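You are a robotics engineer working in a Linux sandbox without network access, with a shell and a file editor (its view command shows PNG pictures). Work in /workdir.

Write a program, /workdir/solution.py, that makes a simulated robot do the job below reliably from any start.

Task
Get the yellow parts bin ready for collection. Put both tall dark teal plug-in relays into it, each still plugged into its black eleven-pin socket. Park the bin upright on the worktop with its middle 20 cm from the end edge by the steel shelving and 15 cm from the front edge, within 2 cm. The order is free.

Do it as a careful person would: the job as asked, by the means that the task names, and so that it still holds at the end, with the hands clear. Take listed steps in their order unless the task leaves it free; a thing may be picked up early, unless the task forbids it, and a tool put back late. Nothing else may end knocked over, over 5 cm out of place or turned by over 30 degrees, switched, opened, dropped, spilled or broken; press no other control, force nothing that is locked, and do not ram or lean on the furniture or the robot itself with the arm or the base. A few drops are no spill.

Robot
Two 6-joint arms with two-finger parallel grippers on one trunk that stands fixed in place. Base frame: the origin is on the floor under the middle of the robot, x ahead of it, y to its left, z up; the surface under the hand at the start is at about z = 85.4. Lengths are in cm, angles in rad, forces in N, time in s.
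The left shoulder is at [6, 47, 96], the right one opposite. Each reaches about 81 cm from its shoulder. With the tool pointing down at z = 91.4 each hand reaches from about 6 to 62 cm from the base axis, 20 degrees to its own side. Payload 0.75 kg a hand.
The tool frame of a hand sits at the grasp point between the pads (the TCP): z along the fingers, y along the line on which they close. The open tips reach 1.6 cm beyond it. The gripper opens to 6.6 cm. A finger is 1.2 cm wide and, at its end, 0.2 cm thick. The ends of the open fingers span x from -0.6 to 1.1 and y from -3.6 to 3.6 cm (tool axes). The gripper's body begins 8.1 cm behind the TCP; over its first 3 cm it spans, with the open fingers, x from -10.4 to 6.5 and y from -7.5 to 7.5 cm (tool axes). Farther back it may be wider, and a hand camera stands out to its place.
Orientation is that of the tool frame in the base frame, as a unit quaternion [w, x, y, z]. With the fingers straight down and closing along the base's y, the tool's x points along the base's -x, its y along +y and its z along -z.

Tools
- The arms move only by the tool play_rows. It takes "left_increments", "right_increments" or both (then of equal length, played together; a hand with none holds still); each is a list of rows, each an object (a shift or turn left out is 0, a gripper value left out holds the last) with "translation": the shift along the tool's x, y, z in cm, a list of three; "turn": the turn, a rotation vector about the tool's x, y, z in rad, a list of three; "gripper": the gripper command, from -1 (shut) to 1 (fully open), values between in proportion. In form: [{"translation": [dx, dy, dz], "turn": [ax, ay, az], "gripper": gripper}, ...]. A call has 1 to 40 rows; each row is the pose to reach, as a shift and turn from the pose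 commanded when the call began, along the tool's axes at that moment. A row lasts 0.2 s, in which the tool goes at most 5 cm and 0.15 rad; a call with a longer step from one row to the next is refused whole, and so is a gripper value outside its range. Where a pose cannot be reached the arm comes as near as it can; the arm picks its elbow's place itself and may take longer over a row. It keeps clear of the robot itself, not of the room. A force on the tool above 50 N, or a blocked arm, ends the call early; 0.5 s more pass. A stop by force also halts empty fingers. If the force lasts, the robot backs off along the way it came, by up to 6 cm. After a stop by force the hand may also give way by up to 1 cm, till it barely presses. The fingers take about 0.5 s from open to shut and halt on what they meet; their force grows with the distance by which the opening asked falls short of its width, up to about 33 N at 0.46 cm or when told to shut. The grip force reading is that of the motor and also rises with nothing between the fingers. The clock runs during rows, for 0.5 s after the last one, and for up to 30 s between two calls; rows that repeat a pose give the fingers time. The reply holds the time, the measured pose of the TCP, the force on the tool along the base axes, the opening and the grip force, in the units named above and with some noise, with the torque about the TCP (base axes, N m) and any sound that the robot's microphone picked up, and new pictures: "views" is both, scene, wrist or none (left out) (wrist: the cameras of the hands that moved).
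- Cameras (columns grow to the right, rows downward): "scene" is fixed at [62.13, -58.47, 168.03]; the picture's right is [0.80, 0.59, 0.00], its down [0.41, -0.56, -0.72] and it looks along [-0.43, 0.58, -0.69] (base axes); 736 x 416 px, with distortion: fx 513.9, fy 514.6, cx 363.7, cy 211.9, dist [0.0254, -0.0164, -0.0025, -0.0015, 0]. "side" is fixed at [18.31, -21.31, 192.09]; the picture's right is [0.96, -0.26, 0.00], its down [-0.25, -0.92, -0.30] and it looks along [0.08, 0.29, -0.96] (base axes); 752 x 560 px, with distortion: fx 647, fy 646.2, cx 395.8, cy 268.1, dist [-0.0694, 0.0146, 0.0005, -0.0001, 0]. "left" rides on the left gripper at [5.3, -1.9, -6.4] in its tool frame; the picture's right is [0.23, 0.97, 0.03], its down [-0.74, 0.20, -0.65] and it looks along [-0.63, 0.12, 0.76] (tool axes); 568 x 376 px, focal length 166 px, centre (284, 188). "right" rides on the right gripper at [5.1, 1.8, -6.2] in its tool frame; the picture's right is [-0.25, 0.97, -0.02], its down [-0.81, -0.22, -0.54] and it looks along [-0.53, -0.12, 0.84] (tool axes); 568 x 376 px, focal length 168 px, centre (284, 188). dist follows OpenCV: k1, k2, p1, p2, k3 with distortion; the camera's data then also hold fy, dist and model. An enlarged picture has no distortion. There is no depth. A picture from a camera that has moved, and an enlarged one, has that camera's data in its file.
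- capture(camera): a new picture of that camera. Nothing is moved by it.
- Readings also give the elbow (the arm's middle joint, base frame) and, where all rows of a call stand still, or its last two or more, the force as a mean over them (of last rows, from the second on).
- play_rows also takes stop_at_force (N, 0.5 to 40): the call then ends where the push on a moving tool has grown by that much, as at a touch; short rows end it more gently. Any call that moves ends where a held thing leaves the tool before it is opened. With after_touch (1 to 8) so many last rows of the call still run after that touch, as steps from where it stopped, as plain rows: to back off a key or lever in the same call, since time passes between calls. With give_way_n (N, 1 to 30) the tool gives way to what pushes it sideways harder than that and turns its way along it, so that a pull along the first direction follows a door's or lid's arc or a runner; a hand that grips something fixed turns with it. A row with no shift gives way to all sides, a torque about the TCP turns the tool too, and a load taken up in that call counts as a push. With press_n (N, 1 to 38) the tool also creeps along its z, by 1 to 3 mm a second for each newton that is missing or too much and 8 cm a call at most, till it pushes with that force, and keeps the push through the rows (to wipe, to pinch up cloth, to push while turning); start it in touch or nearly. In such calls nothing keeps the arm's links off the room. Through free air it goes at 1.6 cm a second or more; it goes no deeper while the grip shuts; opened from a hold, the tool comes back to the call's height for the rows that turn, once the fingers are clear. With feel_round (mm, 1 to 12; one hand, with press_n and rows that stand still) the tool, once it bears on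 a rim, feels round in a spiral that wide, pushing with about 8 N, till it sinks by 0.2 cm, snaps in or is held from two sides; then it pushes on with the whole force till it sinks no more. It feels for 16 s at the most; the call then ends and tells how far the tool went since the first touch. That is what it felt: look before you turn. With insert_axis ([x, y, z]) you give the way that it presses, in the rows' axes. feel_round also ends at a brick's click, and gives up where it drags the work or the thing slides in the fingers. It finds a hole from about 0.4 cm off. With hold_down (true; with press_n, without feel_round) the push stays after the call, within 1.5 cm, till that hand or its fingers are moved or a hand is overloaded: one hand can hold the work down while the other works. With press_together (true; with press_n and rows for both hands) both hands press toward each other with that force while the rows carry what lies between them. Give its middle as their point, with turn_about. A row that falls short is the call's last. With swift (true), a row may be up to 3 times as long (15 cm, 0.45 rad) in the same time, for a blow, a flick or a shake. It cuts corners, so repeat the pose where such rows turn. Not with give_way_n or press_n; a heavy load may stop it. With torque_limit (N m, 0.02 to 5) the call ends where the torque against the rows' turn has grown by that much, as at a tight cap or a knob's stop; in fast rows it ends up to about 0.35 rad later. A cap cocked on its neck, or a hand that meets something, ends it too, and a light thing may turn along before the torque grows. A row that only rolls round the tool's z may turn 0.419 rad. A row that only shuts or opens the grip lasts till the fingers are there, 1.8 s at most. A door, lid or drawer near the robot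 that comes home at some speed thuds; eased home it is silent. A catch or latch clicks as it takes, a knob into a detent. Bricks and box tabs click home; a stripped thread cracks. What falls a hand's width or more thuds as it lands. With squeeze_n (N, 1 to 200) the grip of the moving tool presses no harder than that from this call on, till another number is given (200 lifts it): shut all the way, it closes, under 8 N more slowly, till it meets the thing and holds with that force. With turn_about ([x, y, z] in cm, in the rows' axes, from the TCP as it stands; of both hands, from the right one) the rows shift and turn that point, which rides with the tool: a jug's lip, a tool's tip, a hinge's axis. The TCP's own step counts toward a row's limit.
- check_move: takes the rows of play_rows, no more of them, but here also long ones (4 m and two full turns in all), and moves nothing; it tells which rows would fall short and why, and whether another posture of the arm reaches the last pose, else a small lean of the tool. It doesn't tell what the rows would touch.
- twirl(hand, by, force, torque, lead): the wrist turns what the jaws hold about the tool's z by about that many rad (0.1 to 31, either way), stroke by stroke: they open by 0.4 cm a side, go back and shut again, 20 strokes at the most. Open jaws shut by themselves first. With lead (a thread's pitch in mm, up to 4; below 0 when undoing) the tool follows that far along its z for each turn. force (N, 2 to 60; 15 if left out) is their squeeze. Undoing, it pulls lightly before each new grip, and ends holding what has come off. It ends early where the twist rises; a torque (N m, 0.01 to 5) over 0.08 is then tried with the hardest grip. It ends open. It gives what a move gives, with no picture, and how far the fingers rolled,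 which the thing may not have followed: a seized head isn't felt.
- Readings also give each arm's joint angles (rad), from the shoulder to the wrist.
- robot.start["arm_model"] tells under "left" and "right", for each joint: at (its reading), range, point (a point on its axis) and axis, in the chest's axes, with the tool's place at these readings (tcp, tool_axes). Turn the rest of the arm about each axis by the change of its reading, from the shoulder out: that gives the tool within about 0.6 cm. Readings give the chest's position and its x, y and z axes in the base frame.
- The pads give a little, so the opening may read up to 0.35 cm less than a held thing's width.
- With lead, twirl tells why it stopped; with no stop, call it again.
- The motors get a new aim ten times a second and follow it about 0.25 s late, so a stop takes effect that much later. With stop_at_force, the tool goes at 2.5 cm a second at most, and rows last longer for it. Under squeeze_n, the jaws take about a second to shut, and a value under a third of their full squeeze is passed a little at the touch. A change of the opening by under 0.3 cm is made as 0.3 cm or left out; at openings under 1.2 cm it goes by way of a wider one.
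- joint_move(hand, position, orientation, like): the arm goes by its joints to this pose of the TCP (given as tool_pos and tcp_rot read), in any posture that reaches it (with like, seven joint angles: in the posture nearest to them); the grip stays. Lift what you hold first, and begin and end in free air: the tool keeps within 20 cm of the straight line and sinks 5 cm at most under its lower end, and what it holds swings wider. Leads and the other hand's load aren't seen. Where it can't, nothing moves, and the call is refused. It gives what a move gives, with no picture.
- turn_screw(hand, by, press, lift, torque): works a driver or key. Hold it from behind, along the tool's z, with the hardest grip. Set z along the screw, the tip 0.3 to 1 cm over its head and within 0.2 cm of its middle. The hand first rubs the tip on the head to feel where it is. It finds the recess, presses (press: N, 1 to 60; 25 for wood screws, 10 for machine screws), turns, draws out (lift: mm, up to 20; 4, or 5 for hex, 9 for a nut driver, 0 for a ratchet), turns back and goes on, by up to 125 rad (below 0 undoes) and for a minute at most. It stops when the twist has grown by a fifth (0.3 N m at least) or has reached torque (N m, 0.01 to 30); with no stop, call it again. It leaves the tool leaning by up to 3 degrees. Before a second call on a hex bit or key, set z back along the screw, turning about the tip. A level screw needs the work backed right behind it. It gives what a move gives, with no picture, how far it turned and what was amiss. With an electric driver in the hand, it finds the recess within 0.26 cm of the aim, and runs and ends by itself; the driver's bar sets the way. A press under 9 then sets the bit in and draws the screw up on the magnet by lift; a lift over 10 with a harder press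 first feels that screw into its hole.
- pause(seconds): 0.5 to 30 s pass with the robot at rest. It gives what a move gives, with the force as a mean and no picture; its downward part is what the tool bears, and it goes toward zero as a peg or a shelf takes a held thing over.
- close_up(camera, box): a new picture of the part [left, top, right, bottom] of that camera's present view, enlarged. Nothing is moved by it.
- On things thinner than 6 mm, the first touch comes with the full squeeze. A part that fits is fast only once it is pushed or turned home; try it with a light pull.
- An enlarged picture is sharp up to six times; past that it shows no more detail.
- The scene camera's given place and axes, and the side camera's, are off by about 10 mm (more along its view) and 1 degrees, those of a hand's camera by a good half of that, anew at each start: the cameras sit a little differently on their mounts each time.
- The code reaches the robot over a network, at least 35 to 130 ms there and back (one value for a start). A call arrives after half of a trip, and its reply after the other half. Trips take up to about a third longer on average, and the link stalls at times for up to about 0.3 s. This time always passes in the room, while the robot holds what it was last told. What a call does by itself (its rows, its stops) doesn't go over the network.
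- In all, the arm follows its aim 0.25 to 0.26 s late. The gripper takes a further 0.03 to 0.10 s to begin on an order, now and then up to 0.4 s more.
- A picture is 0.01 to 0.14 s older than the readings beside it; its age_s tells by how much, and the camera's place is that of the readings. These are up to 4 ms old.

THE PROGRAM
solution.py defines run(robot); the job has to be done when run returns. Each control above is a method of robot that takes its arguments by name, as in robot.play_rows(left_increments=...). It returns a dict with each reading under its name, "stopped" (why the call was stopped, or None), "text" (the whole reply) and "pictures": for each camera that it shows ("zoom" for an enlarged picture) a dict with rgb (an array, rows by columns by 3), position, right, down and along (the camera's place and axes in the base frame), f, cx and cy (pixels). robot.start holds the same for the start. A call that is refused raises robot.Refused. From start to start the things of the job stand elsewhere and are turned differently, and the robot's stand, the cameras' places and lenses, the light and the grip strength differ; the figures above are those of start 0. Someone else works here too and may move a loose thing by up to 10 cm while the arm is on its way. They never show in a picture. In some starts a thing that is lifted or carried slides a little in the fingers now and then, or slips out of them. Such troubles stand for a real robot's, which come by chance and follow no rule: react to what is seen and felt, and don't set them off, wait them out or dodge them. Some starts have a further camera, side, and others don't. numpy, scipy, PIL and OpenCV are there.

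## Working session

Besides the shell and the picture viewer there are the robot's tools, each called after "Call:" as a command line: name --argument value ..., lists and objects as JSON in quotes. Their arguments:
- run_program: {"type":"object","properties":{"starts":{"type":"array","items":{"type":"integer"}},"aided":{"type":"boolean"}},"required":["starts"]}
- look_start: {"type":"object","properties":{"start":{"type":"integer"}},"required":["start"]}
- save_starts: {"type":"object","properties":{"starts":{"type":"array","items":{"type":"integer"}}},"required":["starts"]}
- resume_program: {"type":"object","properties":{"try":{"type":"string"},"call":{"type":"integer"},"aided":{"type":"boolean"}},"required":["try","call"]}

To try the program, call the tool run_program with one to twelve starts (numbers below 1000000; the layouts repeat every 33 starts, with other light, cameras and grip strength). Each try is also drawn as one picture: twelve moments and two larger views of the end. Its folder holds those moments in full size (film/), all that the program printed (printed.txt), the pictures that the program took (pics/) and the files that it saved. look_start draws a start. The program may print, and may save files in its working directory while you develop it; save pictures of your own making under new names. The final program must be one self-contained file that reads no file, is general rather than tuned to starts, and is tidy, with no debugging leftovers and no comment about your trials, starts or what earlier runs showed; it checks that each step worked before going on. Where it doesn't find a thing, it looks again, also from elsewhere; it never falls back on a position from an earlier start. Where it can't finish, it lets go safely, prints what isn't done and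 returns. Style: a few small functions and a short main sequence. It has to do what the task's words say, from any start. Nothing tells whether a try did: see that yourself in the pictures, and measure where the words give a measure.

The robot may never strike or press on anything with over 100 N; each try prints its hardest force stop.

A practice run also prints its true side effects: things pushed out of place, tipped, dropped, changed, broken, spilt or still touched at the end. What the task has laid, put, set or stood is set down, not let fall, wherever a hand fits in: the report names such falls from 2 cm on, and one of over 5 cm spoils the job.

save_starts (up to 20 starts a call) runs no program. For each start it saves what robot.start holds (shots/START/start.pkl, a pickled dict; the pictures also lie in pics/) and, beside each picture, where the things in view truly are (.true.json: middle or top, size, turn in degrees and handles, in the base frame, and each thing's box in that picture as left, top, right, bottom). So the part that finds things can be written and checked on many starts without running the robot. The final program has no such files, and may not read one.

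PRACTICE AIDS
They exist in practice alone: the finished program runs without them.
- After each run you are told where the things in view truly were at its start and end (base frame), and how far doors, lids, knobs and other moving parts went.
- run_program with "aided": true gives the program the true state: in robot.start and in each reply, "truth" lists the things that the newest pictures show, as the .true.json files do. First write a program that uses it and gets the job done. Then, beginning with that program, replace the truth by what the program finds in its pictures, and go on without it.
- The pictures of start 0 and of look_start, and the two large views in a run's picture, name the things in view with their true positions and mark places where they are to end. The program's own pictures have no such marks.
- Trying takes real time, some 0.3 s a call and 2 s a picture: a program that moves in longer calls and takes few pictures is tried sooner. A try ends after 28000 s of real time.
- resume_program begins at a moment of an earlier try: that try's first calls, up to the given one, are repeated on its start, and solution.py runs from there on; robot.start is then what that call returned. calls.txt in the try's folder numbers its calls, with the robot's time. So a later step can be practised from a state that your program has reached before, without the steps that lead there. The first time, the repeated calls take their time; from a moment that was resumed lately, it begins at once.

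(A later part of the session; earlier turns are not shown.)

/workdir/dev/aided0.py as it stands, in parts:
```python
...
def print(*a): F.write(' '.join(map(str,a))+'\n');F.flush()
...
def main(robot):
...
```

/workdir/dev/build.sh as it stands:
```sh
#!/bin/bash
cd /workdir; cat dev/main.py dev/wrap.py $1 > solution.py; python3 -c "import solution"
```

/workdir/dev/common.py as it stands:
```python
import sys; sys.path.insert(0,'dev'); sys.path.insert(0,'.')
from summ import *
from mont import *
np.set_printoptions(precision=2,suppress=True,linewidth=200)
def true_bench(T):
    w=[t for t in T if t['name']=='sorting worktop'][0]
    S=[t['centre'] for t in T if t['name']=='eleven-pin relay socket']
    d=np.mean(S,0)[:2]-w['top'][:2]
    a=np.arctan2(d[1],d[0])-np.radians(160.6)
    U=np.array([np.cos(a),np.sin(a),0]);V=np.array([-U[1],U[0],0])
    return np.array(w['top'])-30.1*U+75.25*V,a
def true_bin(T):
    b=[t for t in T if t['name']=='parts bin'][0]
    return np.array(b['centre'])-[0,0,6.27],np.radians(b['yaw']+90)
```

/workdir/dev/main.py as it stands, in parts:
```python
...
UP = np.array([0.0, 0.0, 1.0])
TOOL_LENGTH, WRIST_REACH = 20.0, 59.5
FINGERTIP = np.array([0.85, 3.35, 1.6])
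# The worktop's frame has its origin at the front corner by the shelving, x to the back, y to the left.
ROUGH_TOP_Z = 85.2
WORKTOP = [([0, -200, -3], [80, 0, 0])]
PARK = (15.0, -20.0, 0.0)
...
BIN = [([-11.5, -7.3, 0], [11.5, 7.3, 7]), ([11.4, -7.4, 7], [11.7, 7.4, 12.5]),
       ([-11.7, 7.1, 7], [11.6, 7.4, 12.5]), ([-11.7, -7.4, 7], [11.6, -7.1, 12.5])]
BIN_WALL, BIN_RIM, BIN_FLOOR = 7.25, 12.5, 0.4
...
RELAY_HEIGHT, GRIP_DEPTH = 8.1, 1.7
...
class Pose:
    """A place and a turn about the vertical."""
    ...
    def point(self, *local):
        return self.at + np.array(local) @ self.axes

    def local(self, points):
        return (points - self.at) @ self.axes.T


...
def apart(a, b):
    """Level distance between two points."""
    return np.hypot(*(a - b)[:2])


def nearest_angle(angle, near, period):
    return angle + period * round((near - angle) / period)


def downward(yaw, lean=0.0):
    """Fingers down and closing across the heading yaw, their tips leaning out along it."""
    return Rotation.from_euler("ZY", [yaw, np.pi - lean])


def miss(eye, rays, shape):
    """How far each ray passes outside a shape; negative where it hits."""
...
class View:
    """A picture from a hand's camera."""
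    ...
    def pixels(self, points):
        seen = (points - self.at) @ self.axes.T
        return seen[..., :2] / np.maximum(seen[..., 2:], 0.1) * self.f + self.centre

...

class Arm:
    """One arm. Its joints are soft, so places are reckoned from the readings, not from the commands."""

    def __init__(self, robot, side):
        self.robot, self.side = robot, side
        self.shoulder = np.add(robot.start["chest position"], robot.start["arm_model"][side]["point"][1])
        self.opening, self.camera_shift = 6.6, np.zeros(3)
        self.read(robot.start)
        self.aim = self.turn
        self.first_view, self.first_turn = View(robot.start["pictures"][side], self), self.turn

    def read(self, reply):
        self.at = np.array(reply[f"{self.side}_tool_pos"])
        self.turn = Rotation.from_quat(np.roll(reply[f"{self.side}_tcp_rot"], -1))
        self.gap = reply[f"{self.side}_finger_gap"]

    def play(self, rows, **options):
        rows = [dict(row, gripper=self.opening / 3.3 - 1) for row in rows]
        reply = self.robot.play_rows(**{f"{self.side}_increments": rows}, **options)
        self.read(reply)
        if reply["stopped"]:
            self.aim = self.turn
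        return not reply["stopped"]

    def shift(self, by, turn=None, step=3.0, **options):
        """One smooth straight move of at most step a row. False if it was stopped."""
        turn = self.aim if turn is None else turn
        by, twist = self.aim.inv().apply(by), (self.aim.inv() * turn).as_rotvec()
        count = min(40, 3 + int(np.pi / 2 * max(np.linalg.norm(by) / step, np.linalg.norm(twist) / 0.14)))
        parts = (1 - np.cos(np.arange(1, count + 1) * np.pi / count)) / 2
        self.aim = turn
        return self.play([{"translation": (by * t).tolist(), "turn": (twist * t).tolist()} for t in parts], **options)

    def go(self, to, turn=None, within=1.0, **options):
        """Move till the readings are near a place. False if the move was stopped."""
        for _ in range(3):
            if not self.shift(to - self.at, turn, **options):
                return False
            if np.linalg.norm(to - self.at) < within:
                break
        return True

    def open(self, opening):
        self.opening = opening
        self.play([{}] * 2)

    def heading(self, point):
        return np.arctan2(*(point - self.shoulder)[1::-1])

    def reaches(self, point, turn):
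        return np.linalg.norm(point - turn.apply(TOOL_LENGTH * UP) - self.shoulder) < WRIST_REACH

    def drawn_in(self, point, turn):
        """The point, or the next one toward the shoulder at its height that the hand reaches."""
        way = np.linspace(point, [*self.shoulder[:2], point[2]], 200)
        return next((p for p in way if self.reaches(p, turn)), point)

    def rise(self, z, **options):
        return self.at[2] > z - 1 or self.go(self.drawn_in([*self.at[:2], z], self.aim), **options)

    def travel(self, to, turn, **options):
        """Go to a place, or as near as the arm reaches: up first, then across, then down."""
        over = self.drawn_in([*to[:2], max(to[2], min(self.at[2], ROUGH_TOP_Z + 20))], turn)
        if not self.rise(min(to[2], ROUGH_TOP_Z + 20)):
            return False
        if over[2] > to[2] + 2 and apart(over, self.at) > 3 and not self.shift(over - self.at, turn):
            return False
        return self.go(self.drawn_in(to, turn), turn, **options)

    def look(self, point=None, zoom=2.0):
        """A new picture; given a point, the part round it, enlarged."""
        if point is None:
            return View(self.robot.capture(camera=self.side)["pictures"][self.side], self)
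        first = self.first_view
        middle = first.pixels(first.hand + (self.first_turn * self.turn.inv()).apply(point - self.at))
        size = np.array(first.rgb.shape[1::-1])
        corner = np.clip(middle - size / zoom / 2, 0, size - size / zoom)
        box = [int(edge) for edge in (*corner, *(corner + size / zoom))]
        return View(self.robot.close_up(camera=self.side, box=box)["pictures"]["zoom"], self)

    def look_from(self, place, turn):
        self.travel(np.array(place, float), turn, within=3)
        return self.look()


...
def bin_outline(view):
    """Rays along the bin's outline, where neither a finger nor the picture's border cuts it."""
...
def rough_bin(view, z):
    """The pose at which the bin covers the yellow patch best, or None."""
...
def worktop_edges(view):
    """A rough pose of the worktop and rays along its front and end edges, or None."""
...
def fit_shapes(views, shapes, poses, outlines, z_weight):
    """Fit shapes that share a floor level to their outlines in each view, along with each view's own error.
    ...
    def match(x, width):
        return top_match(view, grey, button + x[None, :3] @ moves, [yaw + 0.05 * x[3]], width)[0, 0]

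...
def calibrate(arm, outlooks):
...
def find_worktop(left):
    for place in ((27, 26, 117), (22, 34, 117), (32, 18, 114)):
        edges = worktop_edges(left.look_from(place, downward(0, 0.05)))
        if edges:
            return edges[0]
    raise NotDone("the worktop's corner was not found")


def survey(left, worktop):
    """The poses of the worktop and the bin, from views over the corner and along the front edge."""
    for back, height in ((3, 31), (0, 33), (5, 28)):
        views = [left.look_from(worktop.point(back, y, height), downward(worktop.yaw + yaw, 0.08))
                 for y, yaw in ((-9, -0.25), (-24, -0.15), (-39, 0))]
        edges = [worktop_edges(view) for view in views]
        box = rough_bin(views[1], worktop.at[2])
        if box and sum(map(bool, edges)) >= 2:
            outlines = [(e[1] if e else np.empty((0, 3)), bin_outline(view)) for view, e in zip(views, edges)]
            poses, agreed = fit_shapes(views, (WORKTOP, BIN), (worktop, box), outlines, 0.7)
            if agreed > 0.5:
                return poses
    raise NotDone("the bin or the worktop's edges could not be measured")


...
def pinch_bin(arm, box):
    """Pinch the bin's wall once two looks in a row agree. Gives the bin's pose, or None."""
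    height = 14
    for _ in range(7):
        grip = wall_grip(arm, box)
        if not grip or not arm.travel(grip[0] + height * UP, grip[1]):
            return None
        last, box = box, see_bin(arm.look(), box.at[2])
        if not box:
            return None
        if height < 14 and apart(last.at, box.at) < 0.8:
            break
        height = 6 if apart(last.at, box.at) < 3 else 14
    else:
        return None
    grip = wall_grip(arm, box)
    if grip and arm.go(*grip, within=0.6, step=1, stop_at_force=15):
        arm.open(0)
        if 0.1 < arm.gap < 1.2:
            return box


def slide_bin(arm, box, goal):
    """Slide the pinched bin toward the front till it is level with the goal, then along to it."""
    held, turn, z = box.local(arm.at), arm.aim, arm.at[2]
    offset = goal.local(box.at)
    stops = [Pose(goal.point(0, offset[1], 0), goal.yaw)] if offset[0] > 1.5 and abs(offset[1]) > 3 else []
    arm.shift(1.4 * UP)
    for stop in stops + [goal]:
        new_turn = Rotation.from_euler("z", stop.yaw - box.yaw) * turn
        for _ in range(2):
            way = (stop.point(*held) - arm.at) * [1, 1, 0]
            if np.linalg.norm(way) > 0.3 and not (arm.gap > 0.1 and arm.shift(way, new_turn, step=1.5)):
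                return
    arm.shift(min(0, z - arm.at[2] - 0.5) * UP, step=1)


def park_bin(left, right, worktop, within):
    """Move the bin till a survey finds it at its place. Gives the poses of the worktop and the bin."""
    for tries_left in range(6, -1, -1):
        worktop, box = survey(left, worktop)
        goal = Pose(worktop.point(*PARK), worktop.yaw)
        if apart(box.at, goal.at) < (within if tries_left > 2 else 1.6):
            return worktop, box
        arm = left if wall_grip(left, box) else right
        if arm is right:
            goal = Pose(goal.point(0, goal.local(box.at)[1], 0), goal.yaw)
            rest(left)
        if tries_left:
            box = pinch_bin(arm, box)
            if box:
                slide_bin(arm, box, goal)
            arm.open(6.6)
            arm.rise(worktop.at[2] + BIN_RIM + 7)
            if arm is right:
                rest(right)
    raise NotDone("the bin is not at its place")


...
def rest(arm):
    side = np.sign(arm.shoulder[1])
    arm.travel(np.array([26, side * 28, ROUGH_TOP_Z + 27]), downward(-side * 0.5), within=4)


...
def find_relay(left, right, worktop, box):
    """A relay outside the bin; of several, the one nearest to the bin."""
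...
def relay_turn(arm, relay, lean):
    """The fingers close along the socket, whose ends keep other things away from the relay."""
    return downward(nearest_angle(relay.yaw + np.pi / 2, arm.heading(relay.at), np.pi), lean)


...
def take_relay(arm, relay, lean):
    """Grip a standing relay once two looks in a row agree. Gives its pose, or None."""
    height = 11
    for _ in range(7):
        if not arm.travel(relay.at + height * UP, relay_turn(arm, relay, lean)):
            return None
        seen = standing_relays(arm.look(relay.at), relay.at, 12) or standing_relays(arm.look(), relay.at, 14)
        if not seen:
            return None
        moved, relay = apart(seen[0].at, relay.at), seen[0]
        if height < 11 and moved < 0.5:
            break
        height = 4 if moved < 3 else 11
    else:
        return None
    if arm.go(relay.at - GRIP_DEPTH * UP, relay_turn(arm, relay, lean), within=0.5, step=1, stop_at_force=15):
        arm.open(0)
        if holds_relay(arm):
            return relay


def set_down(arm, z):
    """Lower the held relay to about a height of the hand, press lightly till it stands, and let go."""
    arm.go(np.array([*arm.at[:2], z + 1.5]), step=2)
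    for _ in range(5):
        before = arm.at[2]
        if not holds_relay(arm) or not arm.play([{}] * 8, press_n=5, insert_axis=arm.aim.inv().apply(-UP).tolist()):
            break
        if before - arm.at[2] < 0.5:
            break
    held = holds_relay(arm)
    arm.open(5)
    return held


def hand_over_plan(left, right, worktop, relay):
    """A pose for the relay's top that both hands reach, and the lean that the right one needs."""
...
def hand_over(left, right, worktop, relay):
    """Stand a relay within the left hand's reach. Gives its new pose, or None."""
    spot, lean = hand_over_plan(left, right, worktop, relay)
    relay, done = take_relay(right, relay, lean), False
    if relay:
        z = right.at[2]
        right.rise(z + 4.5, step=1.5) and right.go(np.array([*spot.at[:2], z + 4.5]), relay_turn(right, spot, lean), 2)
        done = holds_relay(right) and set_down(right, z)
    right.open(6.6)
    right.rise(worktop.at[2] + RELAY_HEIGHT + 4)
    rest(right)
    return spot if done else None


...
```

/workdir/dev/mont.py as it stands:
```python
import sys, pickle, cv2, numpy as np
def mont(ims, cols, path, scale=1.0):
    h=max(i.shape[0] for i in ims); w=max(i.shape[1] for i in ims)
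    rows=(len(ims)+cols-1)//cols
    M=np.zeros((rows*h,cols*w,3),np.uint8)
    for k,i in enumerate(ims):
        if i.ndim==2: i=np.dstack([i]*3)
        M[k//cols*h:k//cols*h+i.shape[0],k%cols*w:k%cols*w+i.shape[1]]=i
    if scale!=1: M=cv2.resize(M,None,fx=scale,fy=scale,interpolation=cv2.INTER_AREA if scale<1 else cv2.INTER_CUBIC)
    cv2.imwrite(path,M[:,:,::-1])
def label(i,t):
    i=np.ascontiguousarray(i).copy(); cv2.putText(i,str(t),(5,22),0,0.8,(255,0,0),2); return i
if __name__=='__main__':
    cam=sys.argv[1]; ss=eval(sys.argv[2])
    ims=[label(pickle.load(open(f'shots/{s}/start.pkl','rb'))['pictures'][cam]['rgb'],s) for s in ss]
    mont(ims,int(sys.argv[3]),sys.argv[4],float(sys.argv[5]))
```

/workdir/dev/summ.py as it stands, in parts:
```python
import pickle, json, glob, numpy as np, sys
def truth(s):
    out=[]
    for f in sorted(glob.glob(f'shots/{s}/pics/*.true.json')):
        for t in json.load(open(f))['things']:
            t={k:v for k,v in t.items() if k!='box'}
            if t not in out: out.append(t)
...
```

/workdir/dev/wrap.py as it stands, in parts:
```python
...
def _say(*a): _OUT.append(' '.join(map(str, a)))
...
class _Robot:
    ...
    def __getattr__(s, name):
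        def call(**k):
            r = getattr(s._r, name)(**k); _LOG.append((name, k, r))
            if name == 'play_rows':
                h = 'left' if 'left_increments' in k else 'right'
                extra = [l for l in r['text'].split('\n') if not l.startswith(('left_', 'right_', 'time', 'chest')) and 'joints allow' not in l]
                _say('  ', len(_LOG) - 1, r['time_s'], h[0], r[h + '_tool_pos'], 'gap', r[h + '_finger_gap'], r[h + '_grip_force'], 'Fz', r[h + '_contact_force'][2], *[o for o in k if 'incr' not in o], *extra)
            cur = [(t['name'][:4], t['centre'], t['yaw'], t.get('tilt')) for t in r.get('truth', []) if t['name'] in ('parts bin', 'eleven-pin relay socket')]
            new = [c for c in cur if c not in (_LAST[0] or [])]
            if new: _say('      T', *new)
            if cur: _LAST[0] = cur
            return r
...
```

View /workdir/runs/007_start2/film.png

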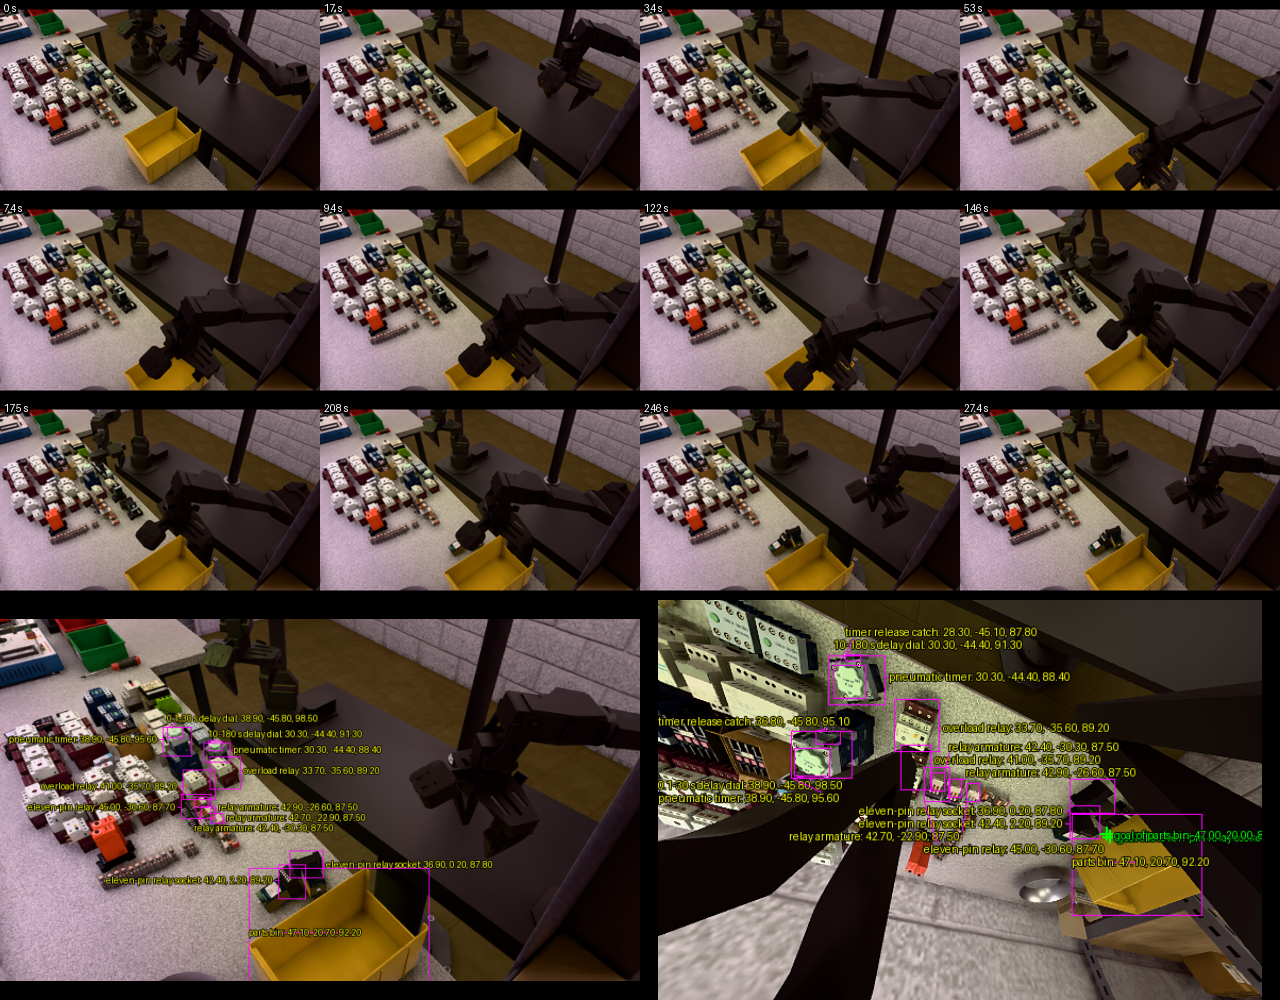

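```bash
cd /workdir && cat > dev/show.py <<'EOF'
import sys,pickle
sys.path.insert(0,'dev')
from mont import *
def pic(L,n):
    P=L[n][2]['pictures']; return P.get('zoom') or P.get(L[n][1].get('camera','left'))
if __name__=='__main__':
    run,cols,scale=sys.argv[1],int(sys.argv[2]),float(sys.argv[3])
    L=pickle.load(open(f'runs/{run}/log.pkl','rb'))
    mont([label(np.array(pic(L,int(n))['rgb']),n) for n in sys.argv[4:]],cols,'m.png',scale)
EOF
python3 dev/show.py 007_start2 2 1.2 113 115 134 144
```

```text
(no output)
```

View /workdir/m.png

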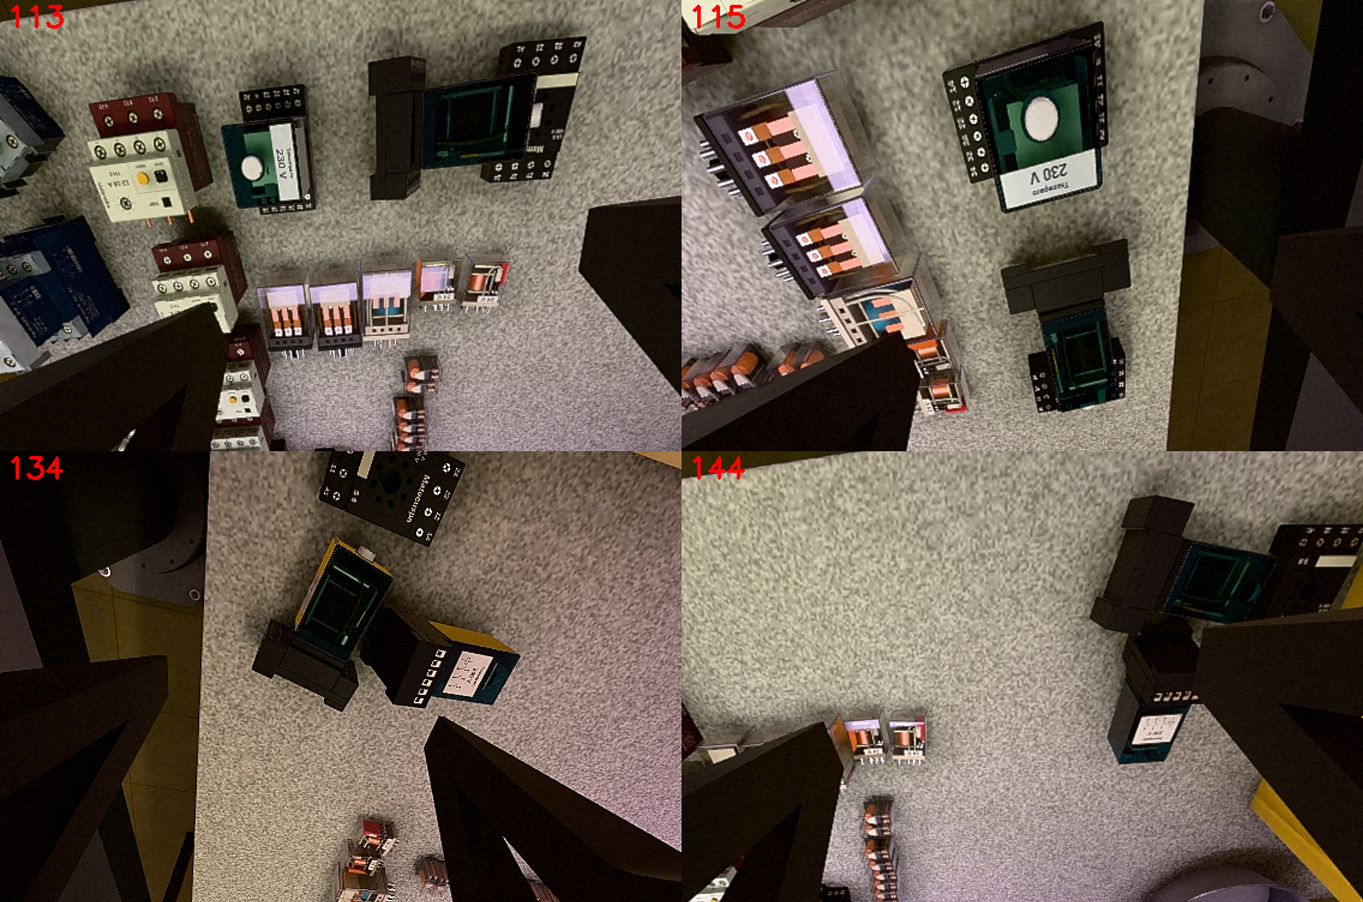

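```bash
cd /workdir && cat > dev/replay.py <<'EOF'
import sys,pickle,re
sys.path.insert(0,'dev')
from common import *
from main import *
class FakeRobot:
    def __init__(s,start): s.start=start
def load(run):
    L=pickle.load(open(f'runs/{run}/log.pkl','rb')); out=open(f'runs/{run}/out.txt').read()
    R=FakeRobot(L[0][2]); arms={s:Arm(R,s) for s in('left','right')}
    for s,v in re.findall(r'camera_shift \((\w+).*-> \[(.*)\]',out): arms[s].camera_shift=np.array(v.split(),float)
    V={}; T={}; cur={}
    for n,(name,k,r) in enumerate(L):
        for s,a in arms.items():
            if s+'_tool_pos' in r: a.read(r)
        T[n]=r.get('truth')
        if name in('capture','close_up'):
            V[n]=View(r['pictures']['zoom' if name=='close_up' else k['camera']],arms[k['camera']]); V[n].side=k['camera']; V[n].n=n
    return L,V,T,out
def draw(im,view,pts,col,k=1):
    for p in view.pixels(np.array(pts)): cv2.circle(im,(int(round((p[0]+.5)*k-.5)),int(round((p[1]+.5)*k-.5))),1,col,-1)
EOF
cat > dev/t6.py <<'EOF'
from replay import *
L,V,T,out=load('007_start2')
c,a=true_bench(T[0]); print(c,np.degrees(a))
views=[V[n] for n in (72,74,76)]
w0=Pose(c,a); edges=[worktop_edges(v) for v in views]; box=rough_bin(views[1],c[2])
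outl=[(e[1] if e else np.empty((0,3)),bin_outline(v)) for v,e in zip(views,edges)]
(w,b),ag=fit_shapes(views,(WORKTOP,BIN),(w0,box),outl,0.7)
print(w.at,np.degrees(w.yaw),w.local(b.at),w0.local(true_bin(T[74])[0]))
ims=[]
for v,o in zip(views,outl):
    im=cv2.resize(v.rgb.astype(np.uint8),None,fx=2,fy=2)
    for r in o: draw(im,v,v.at+r*20,(255,0,0),2)
    ims.append(im)
mont(ims,2,'m.png',0.8)
EOF
cd /workdir && PYTHONPATH=dev python3 dev/t6.py
```

```text
Traceback (most recent call last):
  File "/workdir/dev/t6.py", line 1, in <module>
    from replay import *
  File "/workdir/dev/replay.py", line 3, in <module>
    from common import *
  File "/workdir/dev/common.py", line 3, in <module>
    from mont import *
  File "/workdir/dev/mont.py", line 1, in <module>
    import sys, pickle, cv2, numpy as np
ModuleNotFoundError: No module named 'cv2'
```

View /workdir/m.png

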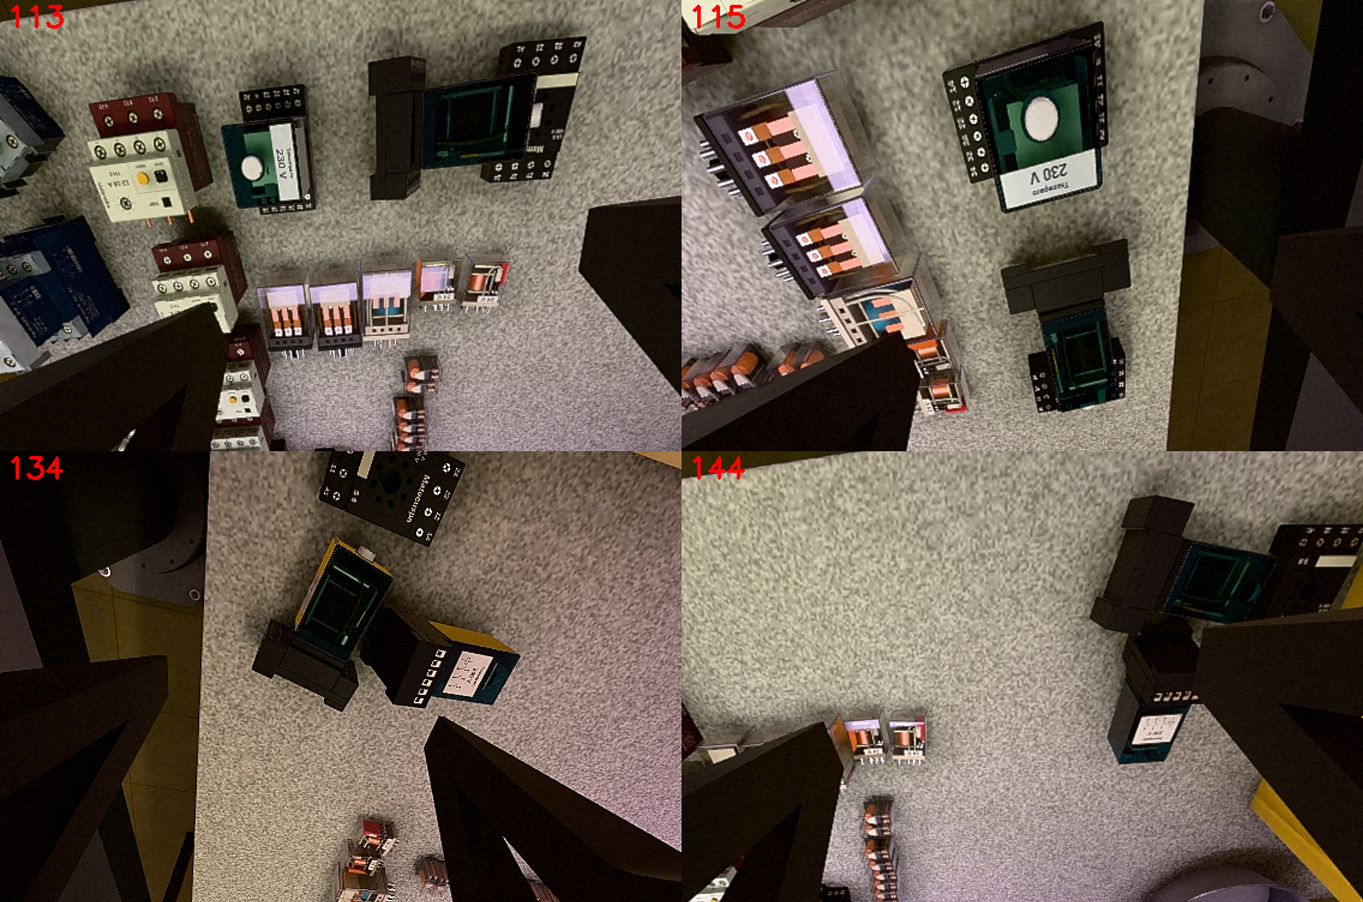

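```bash
cd /workdir && python3 dev/t6.py
```

```text
[34.09 41.41 85.9 ] -5.820326788375626
[34.56 43.64 85.17] -6.827680663920357 [ 15.81 -20.79   0.  ] [ 15.05 -19.29   0.03]
```

View /workdir/m.png

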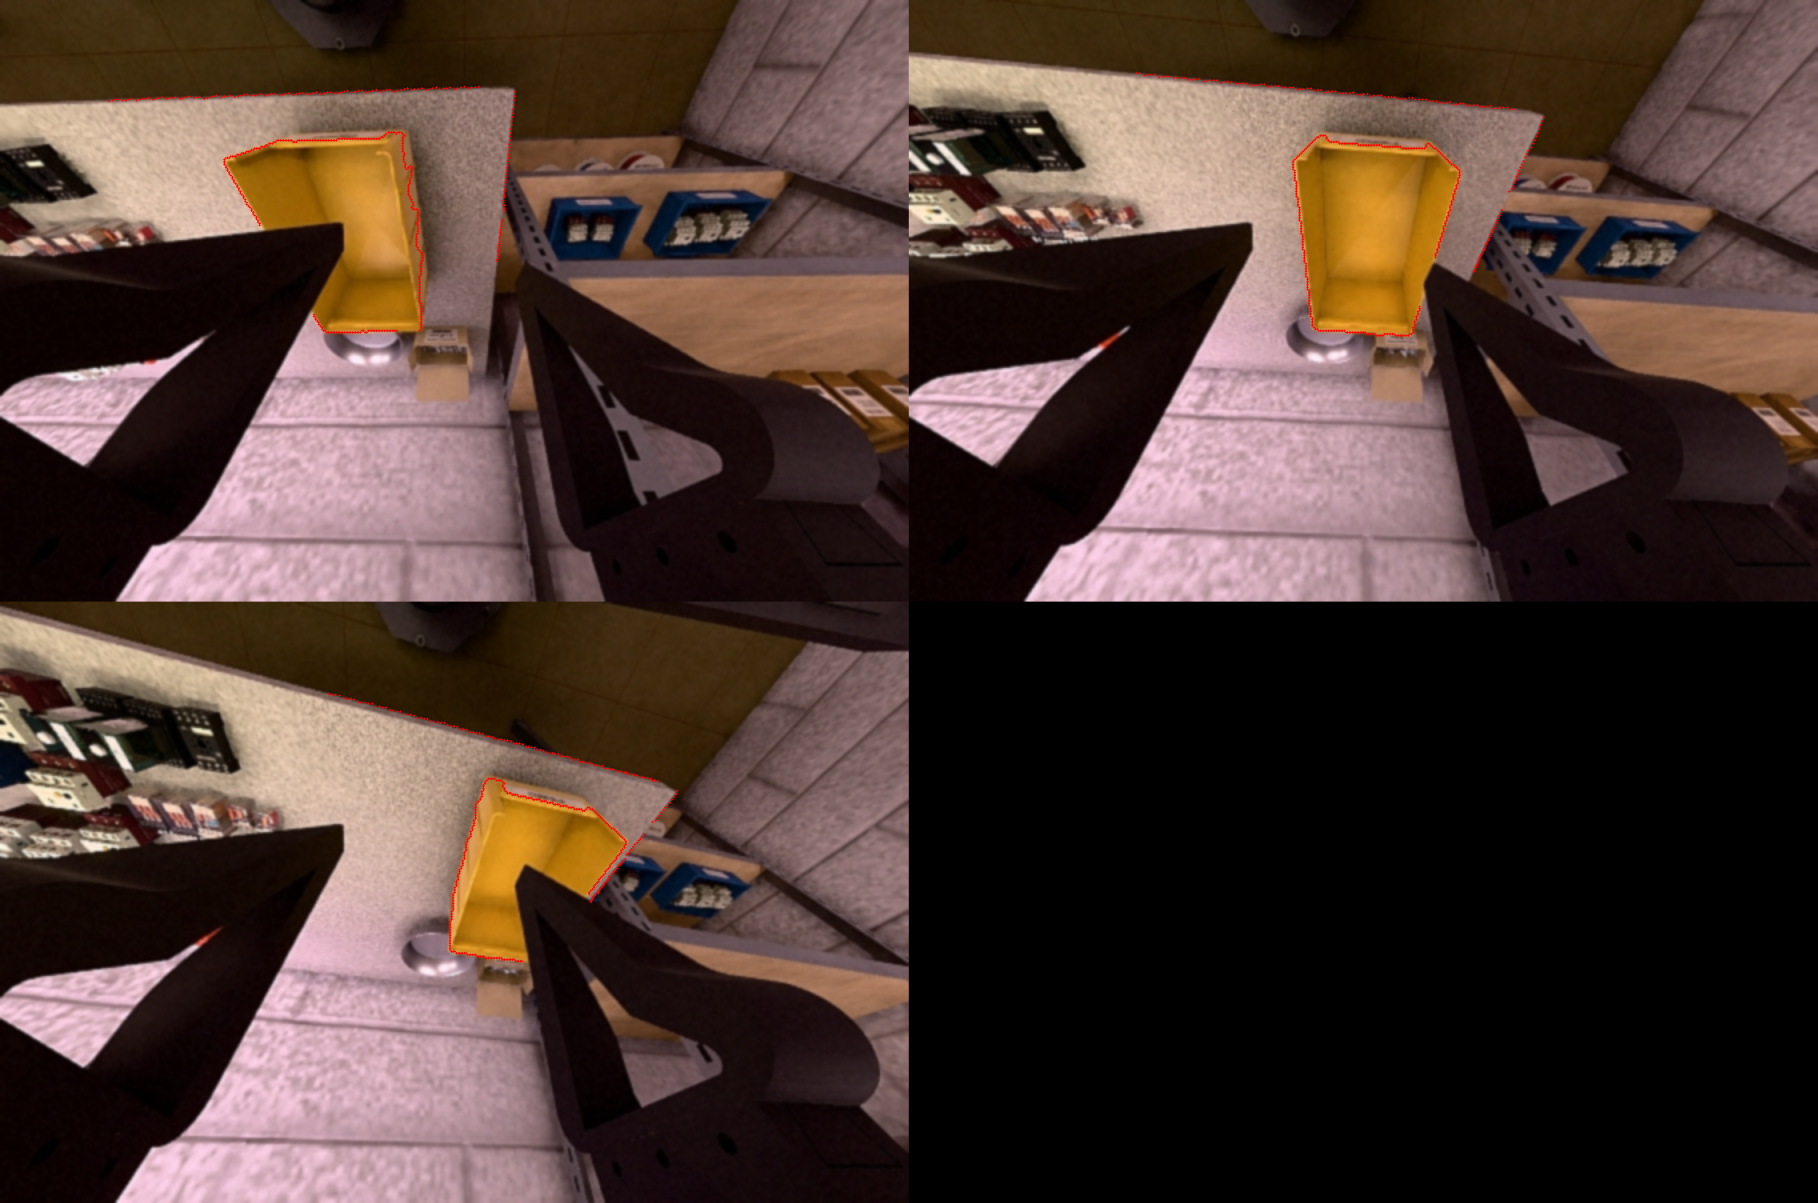

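```bash
cd /workdir && cat > dev/t7.py <<'EOF'
from replay import *
import main
def surveys(run):
    L,V,T,out=load(run); c,a=true_bench(T[0]); w0=Pose(c,a)
    lines=out.split('\n'); res=[]; last=None
    tb={}
    for n in sorted(T):
        try: last=true_bin(T[n])
        except Exception: pass
        tb[n]=last
    for i,l in enumerate(lines):
        if l.startswith('* survey'):
            n=[int(x.split()[0]) for x in lines[:i] if re.match(r'   \d',x)][-1]+1
            ns=[m for m in V if m<=n][-3:]
            res.append(([V[m] for m in ns],w0,Pose(*tb[n])))
    return res
if __name__=='__main__':
  ims=[]
  for run in ('007_start1','007_start2'):
    for views,w0,b0 in surveys(run)[:2]:
        edges=[worktop_edges(v) for v in views]
        for v,e in zip(views,edges):
            o=bin_outline(v)
            def m(x):
                turn=Rotation.from_rotvec(x[:3]).as_matrix().T; eye=v.hand+x[3:]+(v.at-v.hand)@turn
                return np.r_[miss(w0.local(eye),e[1]@turn@w0.axes.T,WORKTOP) if e else [],miss(b0.local(eye),o@turn@b0.axes.T,BIN)]
            x=np.zeros(6)
            for sc in(2,.5,.2): x=least_squares(lambda x:np.r_[sc*np.arctan(m(x)/sc),x*[3,3,3,.3,.3,.3]],x).x
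            r=m(x); print(run,v.n,np.degrees(x[:3]),x[3:],np.median(np.abs(r)))
            if len(ims)<12:
                im=cv2.resize(v.rgb.astype(np.uint8),None,fx=2,fy=2)
                for ray,d in zip(np.vstack([e[1],o]) if e else o,r): draw(im,v,[v.at+20*ray],(255,0,0) if d>.12 else (0,0,255) if d<-.12 else (0,255,0),2)
                ims.append(im[60:600,200:950])
  mont([ims[i] for i in (1,2,4,7,8,10)],3,'m.png',0.7)
EOF
python3 dev/t7.py
```

```text
007_start1 14 [-1.12 -0.43  3.5 ] [-0.03  2.69 -1.46] 0.07372935951519624
007_start1 16 [ 1.13 -1.68  3.74] [-0.1   1.28  0.1 ] 0.12219849144973768
007_start1 18 [ 1.96 -2.42  4.22] [-0.28  0.34 -0.1 ] 0.0824000363220618
007_start1 34 [ 3.38 -0.42  4.26] [-0.54  0.05  0.41] 0.10607717836320962
007_start1 36 [ 1.89 -2.14  3.88] [-0.36  0.54 -0.09] 0.06408310655404183
007_start1 38 [-2.18 -1.98  3.77] [-0.32  2.26  1.28] 0.09263309616156369
007_start2 14 [-4.75  0.98  0.93] [ 0.18  2.52 -1.54] 0.0735242919495277
007_start2 16 [-1.29  1.04  0.75] [0.04 1.01 0.33] 0.06393712777372082
007_start2 18 [-0.23  0.39  0.81] [-0.14  0.47  0.25] 0.05882379333764265
007_start2 43 [-2.58  0.03  1.03] [-0.53  1.24 -0.18] 0.0942583023867202
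007_start2 45 [-0.83 -0.41  0.91] [-0.79  0.61  0.08] 0.0816177369534748
007_start2 47 [-0.36  1.11  0.95] [0.16 0.24 0.65] 0.0861545265780852
```

View /workdir/m.png

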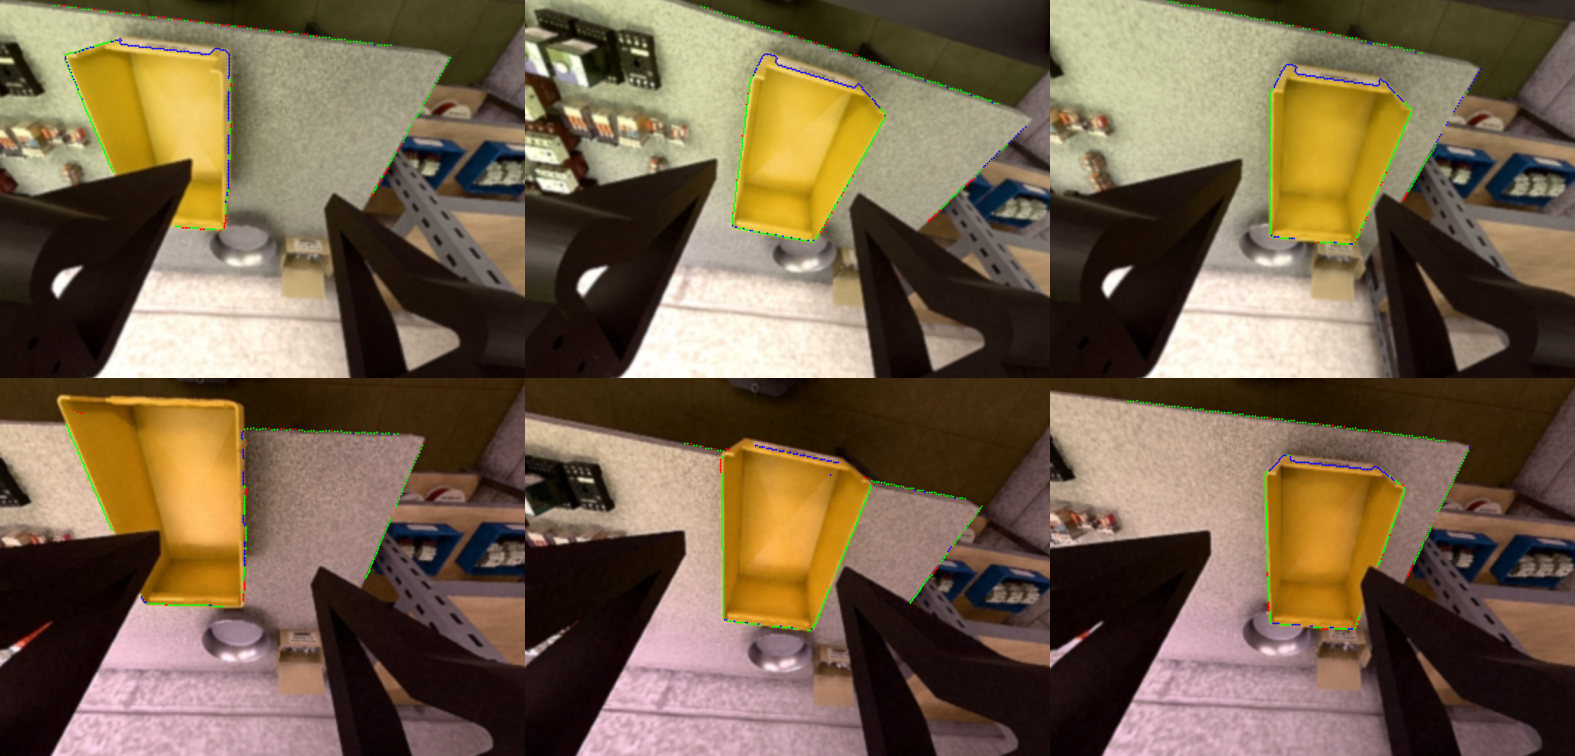

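```bash
cd /workdir && python3 - <<'EOF'
import re
s=open('dev/main.py').read()
a=s.index('class Arm:'); b=s.index('    def look(self, point=None')
s=s[:a]+'''class Arm:
    """One arm. Its joints are soft, so the hand (at, turn) rests a little off its command (aim, aim_turn)."""

    def __init__(self, robot, side):
        self.robot, self.side = robot, side
        self.shoulder = np.add(robot.start["chest position"], robot.start["arm_model"][side]["point"][1])
        self.opening, self.camera_shift = OPEN, np.zeros(3)
        self.read(robot.start)
        self.aim, self.aim_turn = self.at, self.turn
        self.first_view, self.first_turn = View(robot.start["pictures"][side], self), self.turn

    def read(self, reply):
        self.at = np.array(reply[f"{self.side}_tool_pos"])
        self.turn = Rotation.from_quat(np.roll(reply[f"{self.side}_tcp_rot"], -1))
        self.gap = reply[f"{self.side}_finger_gap"]

    def play(self, rows, **options):
        rows = [dict(row, gripper=2 * self.opening / OPEN - 1) for row in rows]
        reply = self.robot.play_rows(**{f"{self.side}_increments": rows}, **options)
        self.read(reply)
        if reply["stopped"] or np.linalg.norm(self.aim - self.at) > 3:
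            self.aim, self.aim_turn = self.at, self.turn
        return not reply["stopped"]

    def open(self, opening):
        self.opening = opening
        self.play([{}] * 2)

    def go(self, to, turn=None, step=3.5, **options):
        """One smooth straight move of at most step a row. False if it was stopped."""
        turn = self.aim_turn if turn is None else turn
        way, twist = self.aim_turn.inv().apply(to - self.aim), (self.aim_turn.inv() * turn).as_rotvec()
        count = min(40, 2 + int(np.pi / 2 * max(np.linalg.norm(way) / step, np.linalg.norm(twist) / 0.14)))
        parts = (1 - np.cos(np.arange(1, count + 1) * np.pi / count)) / 2
        self.aim, self.aim_turn = np.array(to, float), turn
        return self.play([{"translation": (way * t).tolist(), "turn": (twist * t).tolist()} for t in parts], **options)

    def lower(self, to, turn=None):
        """Go down gently till the readings are at a place. False if something is in the way."""
        top = self.at[2]
        for _ in range(3):
            free = self.go(self.aim + to - self.at, turn, step=1, stop_at_force=15)
            # At the outset the joints' friction turns round, which reads like a touch.
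            if np.linalg.norm(to - self.at) < 0.6 or not (free or self.at[2] > top - 1.5):
                break
        return np.linalg.norm(to - self.at) < 1

    def heading(self, point):
        return np.arctan2(*(point - self.shoulder)[1::-1])

    def reaches(self, point, turn):
        return np.linalg.norm(point - turn.apply(TOOL_LENGTH * UP) - self.shoulder) < WRIST_REACH

    def drawn_in(self, point, turn):
        """The point, or the next one toward the shoulder at its height that the hand reaches."""
        way = np.linspace(point, at_height(self.shoulder, point[2]), 200)
        return next((p for p in way if self.reaches(p, turn)), point)

    def rise(self, z):
        return self.aim[2] > z - 0.5 or self.go(self.drawn_in(at_height(self.aim, z), self.aim_turn))

    def travel(self, to, turn):
        """Go to a place, or as near as the arm reaches: up first, then across, then down."""
        if not self.rise(min(to[2], CLEAR_Z)):
            return False
        over = self.drawn_in(at_height(to, min(self.aim[2], CLEAR_Z)), turn)
        if over[2] > to[2] + 2 and apart(over, self.at) > 3 and not self.go(over, turn):
            return False
        return self.go(self.drawn_in(to, turn), turn)

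'''+s[b:]
s=s.replace('self.travel(np.array(place, float), turn, within=3)','self.travel(np.array(place, float), turn)')
s=s.replace('TOOL_LENGTH, WRIST_REACH = 20.0, 59.5','TOOL_LENGTH, WRIST_REACH, OPEN = 20.0, 59.5, 6.6')
s=s.replace('ROUGH_TOP_Z = 85.2\n','ROUGH_TOP_Z, CLEAR_Z = 85.2, 105.0\n')
s=s.replace('''def nearest_angle(''','''def at_height(point, z):
    return np.array([point[0], point[1], z], float)


def nearest_angle(''')
s=s.replace('arm.go(*grip, within=0.6, step=1, stop_at_force=15)','arm.lower(*grip)')
a=s.index('def slide_bin'); b=s.index('def park_bin')
s=s[:a]+'''def slide_bin(arm, box, goal):
    """Slide the pinched bin toward the front till it is level with the goal, then along to it."""
    held, turn, z = box.local(arm.at), arm.aim_turn, arm.aim[2]
    offset = goal.local(box.at)
    stops = [Pose(goal.point(0, offset[1], 0), goal.yaw)] if offset[0] > 1.5 and abs(offset[1]) > 3 else []
    for stop in [box, *stops, goal]:
        place = at_height(stop.point(*held), z + 1.2)
        if not arm.go(place, Rotation.from_euler("z", stop.yaw - box.yaw) * turn, step=1.5) or arm.gap < 0.1:
            return
    arm.go(at_height(arm.aim + place - arm.at, z), step=1)


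'''+s[b:]
s=s.replace(', within=4)',')').replace(', within=3)',')').replace('open(6.6)','open(OPEN)')
s=s.replace('arm.go(relay.at - GRIP_DEPTH * UP, relay_turn(arm, relay, lean), within=0.5, step=1, stop_at_force=15)','arm.lower(relay.at - GRIP_DEPTH * UP, relay_turn(arm, relay, lean))')
s=s.replace("arm.go(np.array([*arm.at[:2], z + 1.5]), step=2)","arm.lower(at_height(arm.at, z + 1))").replace('arm.aim.inv()','arm.aim_turn.inv()')
s=s.replace("right.rise(z + 4.5, step=1.5) and right.go(np.array([*spot.at[:2], z + 4.5]), relay_turn(right, spot, lean), 2)","right.rise(z + 5.2) and right.go(at_height(spot.at, z + 4), relay_turn(right, spot, lean))")
s=s.replace("""left.rise(z + 4, step=1.5) and left.rise(z + BIN_RIM + 3) and \\
            left.go(np.array([*place[:2], z + BIN_RIM + 3]), turn, within=0.8)""","left.rise(z + BIN_RIM + 4) and left.go(at_height(place, z + BIN_RIM + 3), turn)")
s=s.replace("for back, height in ((3, 31), (0, 33), (5, 28))","for back, height in ((5, 29), (0, 33), (8, 27))")
open('dev/main.py','w').write(s)
EOF
grep -n "within\|shift(" dev/main.py
cat > dev/collect1.py <<'EOF'

def _main(robot):
    rng = np.random.default_rng(int(abs(robot.start["left_tool_pos"][0]) * 1000 + abs(robot.start["right_tool_pos"][1]) * 100))
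    left, right = Arm(robot, "left"), Arm(robot, "right")
    if left.at[1] > 30:
        left.go(np.array([20, *left.at[1:]])); left.go(np.array([20, 26, left.at[2]]))
    rest(right)
    calibrate(left, [((27, 14, 115), 0), ((27, 26, 117), -0.4), ((32, 22, 114), 0.2)])
    calibrate(right, [((36, -14, 110), 0.7), ((30, -12, 111), 0.3), ((38, -20, 112), 0.9)])
    rest(right)
    worktop, box = park_bin(left, right, find_worktop(left), 1.6)
    for b, y, h in ((8, -4, 26), (6, -20, 26), (-4, -12, 26)):
        _say('extra', left.look_from(worktop.point(b, y - 4 * (y == -4), h), downward(worktop.yaw - 0.2, 0.0)).n)
    rest(left)
    for k in range(2):
        relay = find_relay(left, right, worktop, box)
        spot, lean = hand_over_plan(left, right, worktop, relay)
        relay = take_relay(right, relay, lean)
        if not relay: return
        z = right.at[2]
        right.rise(z + 5.2)
        if k == 0:
            p = worktop.point(11, -47, 0)
            right.go(at_height(p, z + 4.5))
            tilt = Rotation.from_rotvec([0.0, 0.8, 0] if rng.random() < 0.5 else [-0.65, 0, 0])
            right.go(right.drawn_in(at_height(p, z + 1.2), tilt * right.aim_turn), (tilt.inv() if tilt.as_rotvec()[1] else tilt.inv()) * right.aim_turn)
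        else:
            p = relay.at + worktop.axes[1] * rng.choice([6.2, 6.8, 11.7, 12.3]) + worktop.axes[0] * rng.uniform(0, 1)
            right.go(at_height(p, z + 4.5))
        right.open(OPEN); right.rise(z + 12)
        for d, h, yaw in (((0, 0), 22, 0), ((-3, 2), 17, 0.7), ((1, -2), 14, 1.5), ((0, 1), 11, 1.5)):
            right.travel(at_height(p + [*d, 0], worktop.at[2] + h), downward(yaw, lean))
            _say('lying', right.look(at_height(p, worktop.at[2] + 3), 2 if h > 12 else 1.3).n)
_run = _main
EOF
sed -i "s/if not l.startswith(('left_', 'right_', 'time', 'chest'))/if not l.startswith(('left_', 'right_', 'time', 'chest', 'stops so'))/; s/\*extra)/*[e[:75] for e in extra])/" dev/wrap.py
dev/build.sh dev/collect1.py
```

```text
196:def camera_shift(arm, views):
377:        shift = camera_shift(arm, views) if len(views) > 2 else None
457:def park_bin(left, right, worktop, within):
462:        if apart(box.at, goal.at) < (within if tries_left > 2 else 1.6):
561:    """Stand a relay within the left hand's reach. Gives its new pose, or None."""
```

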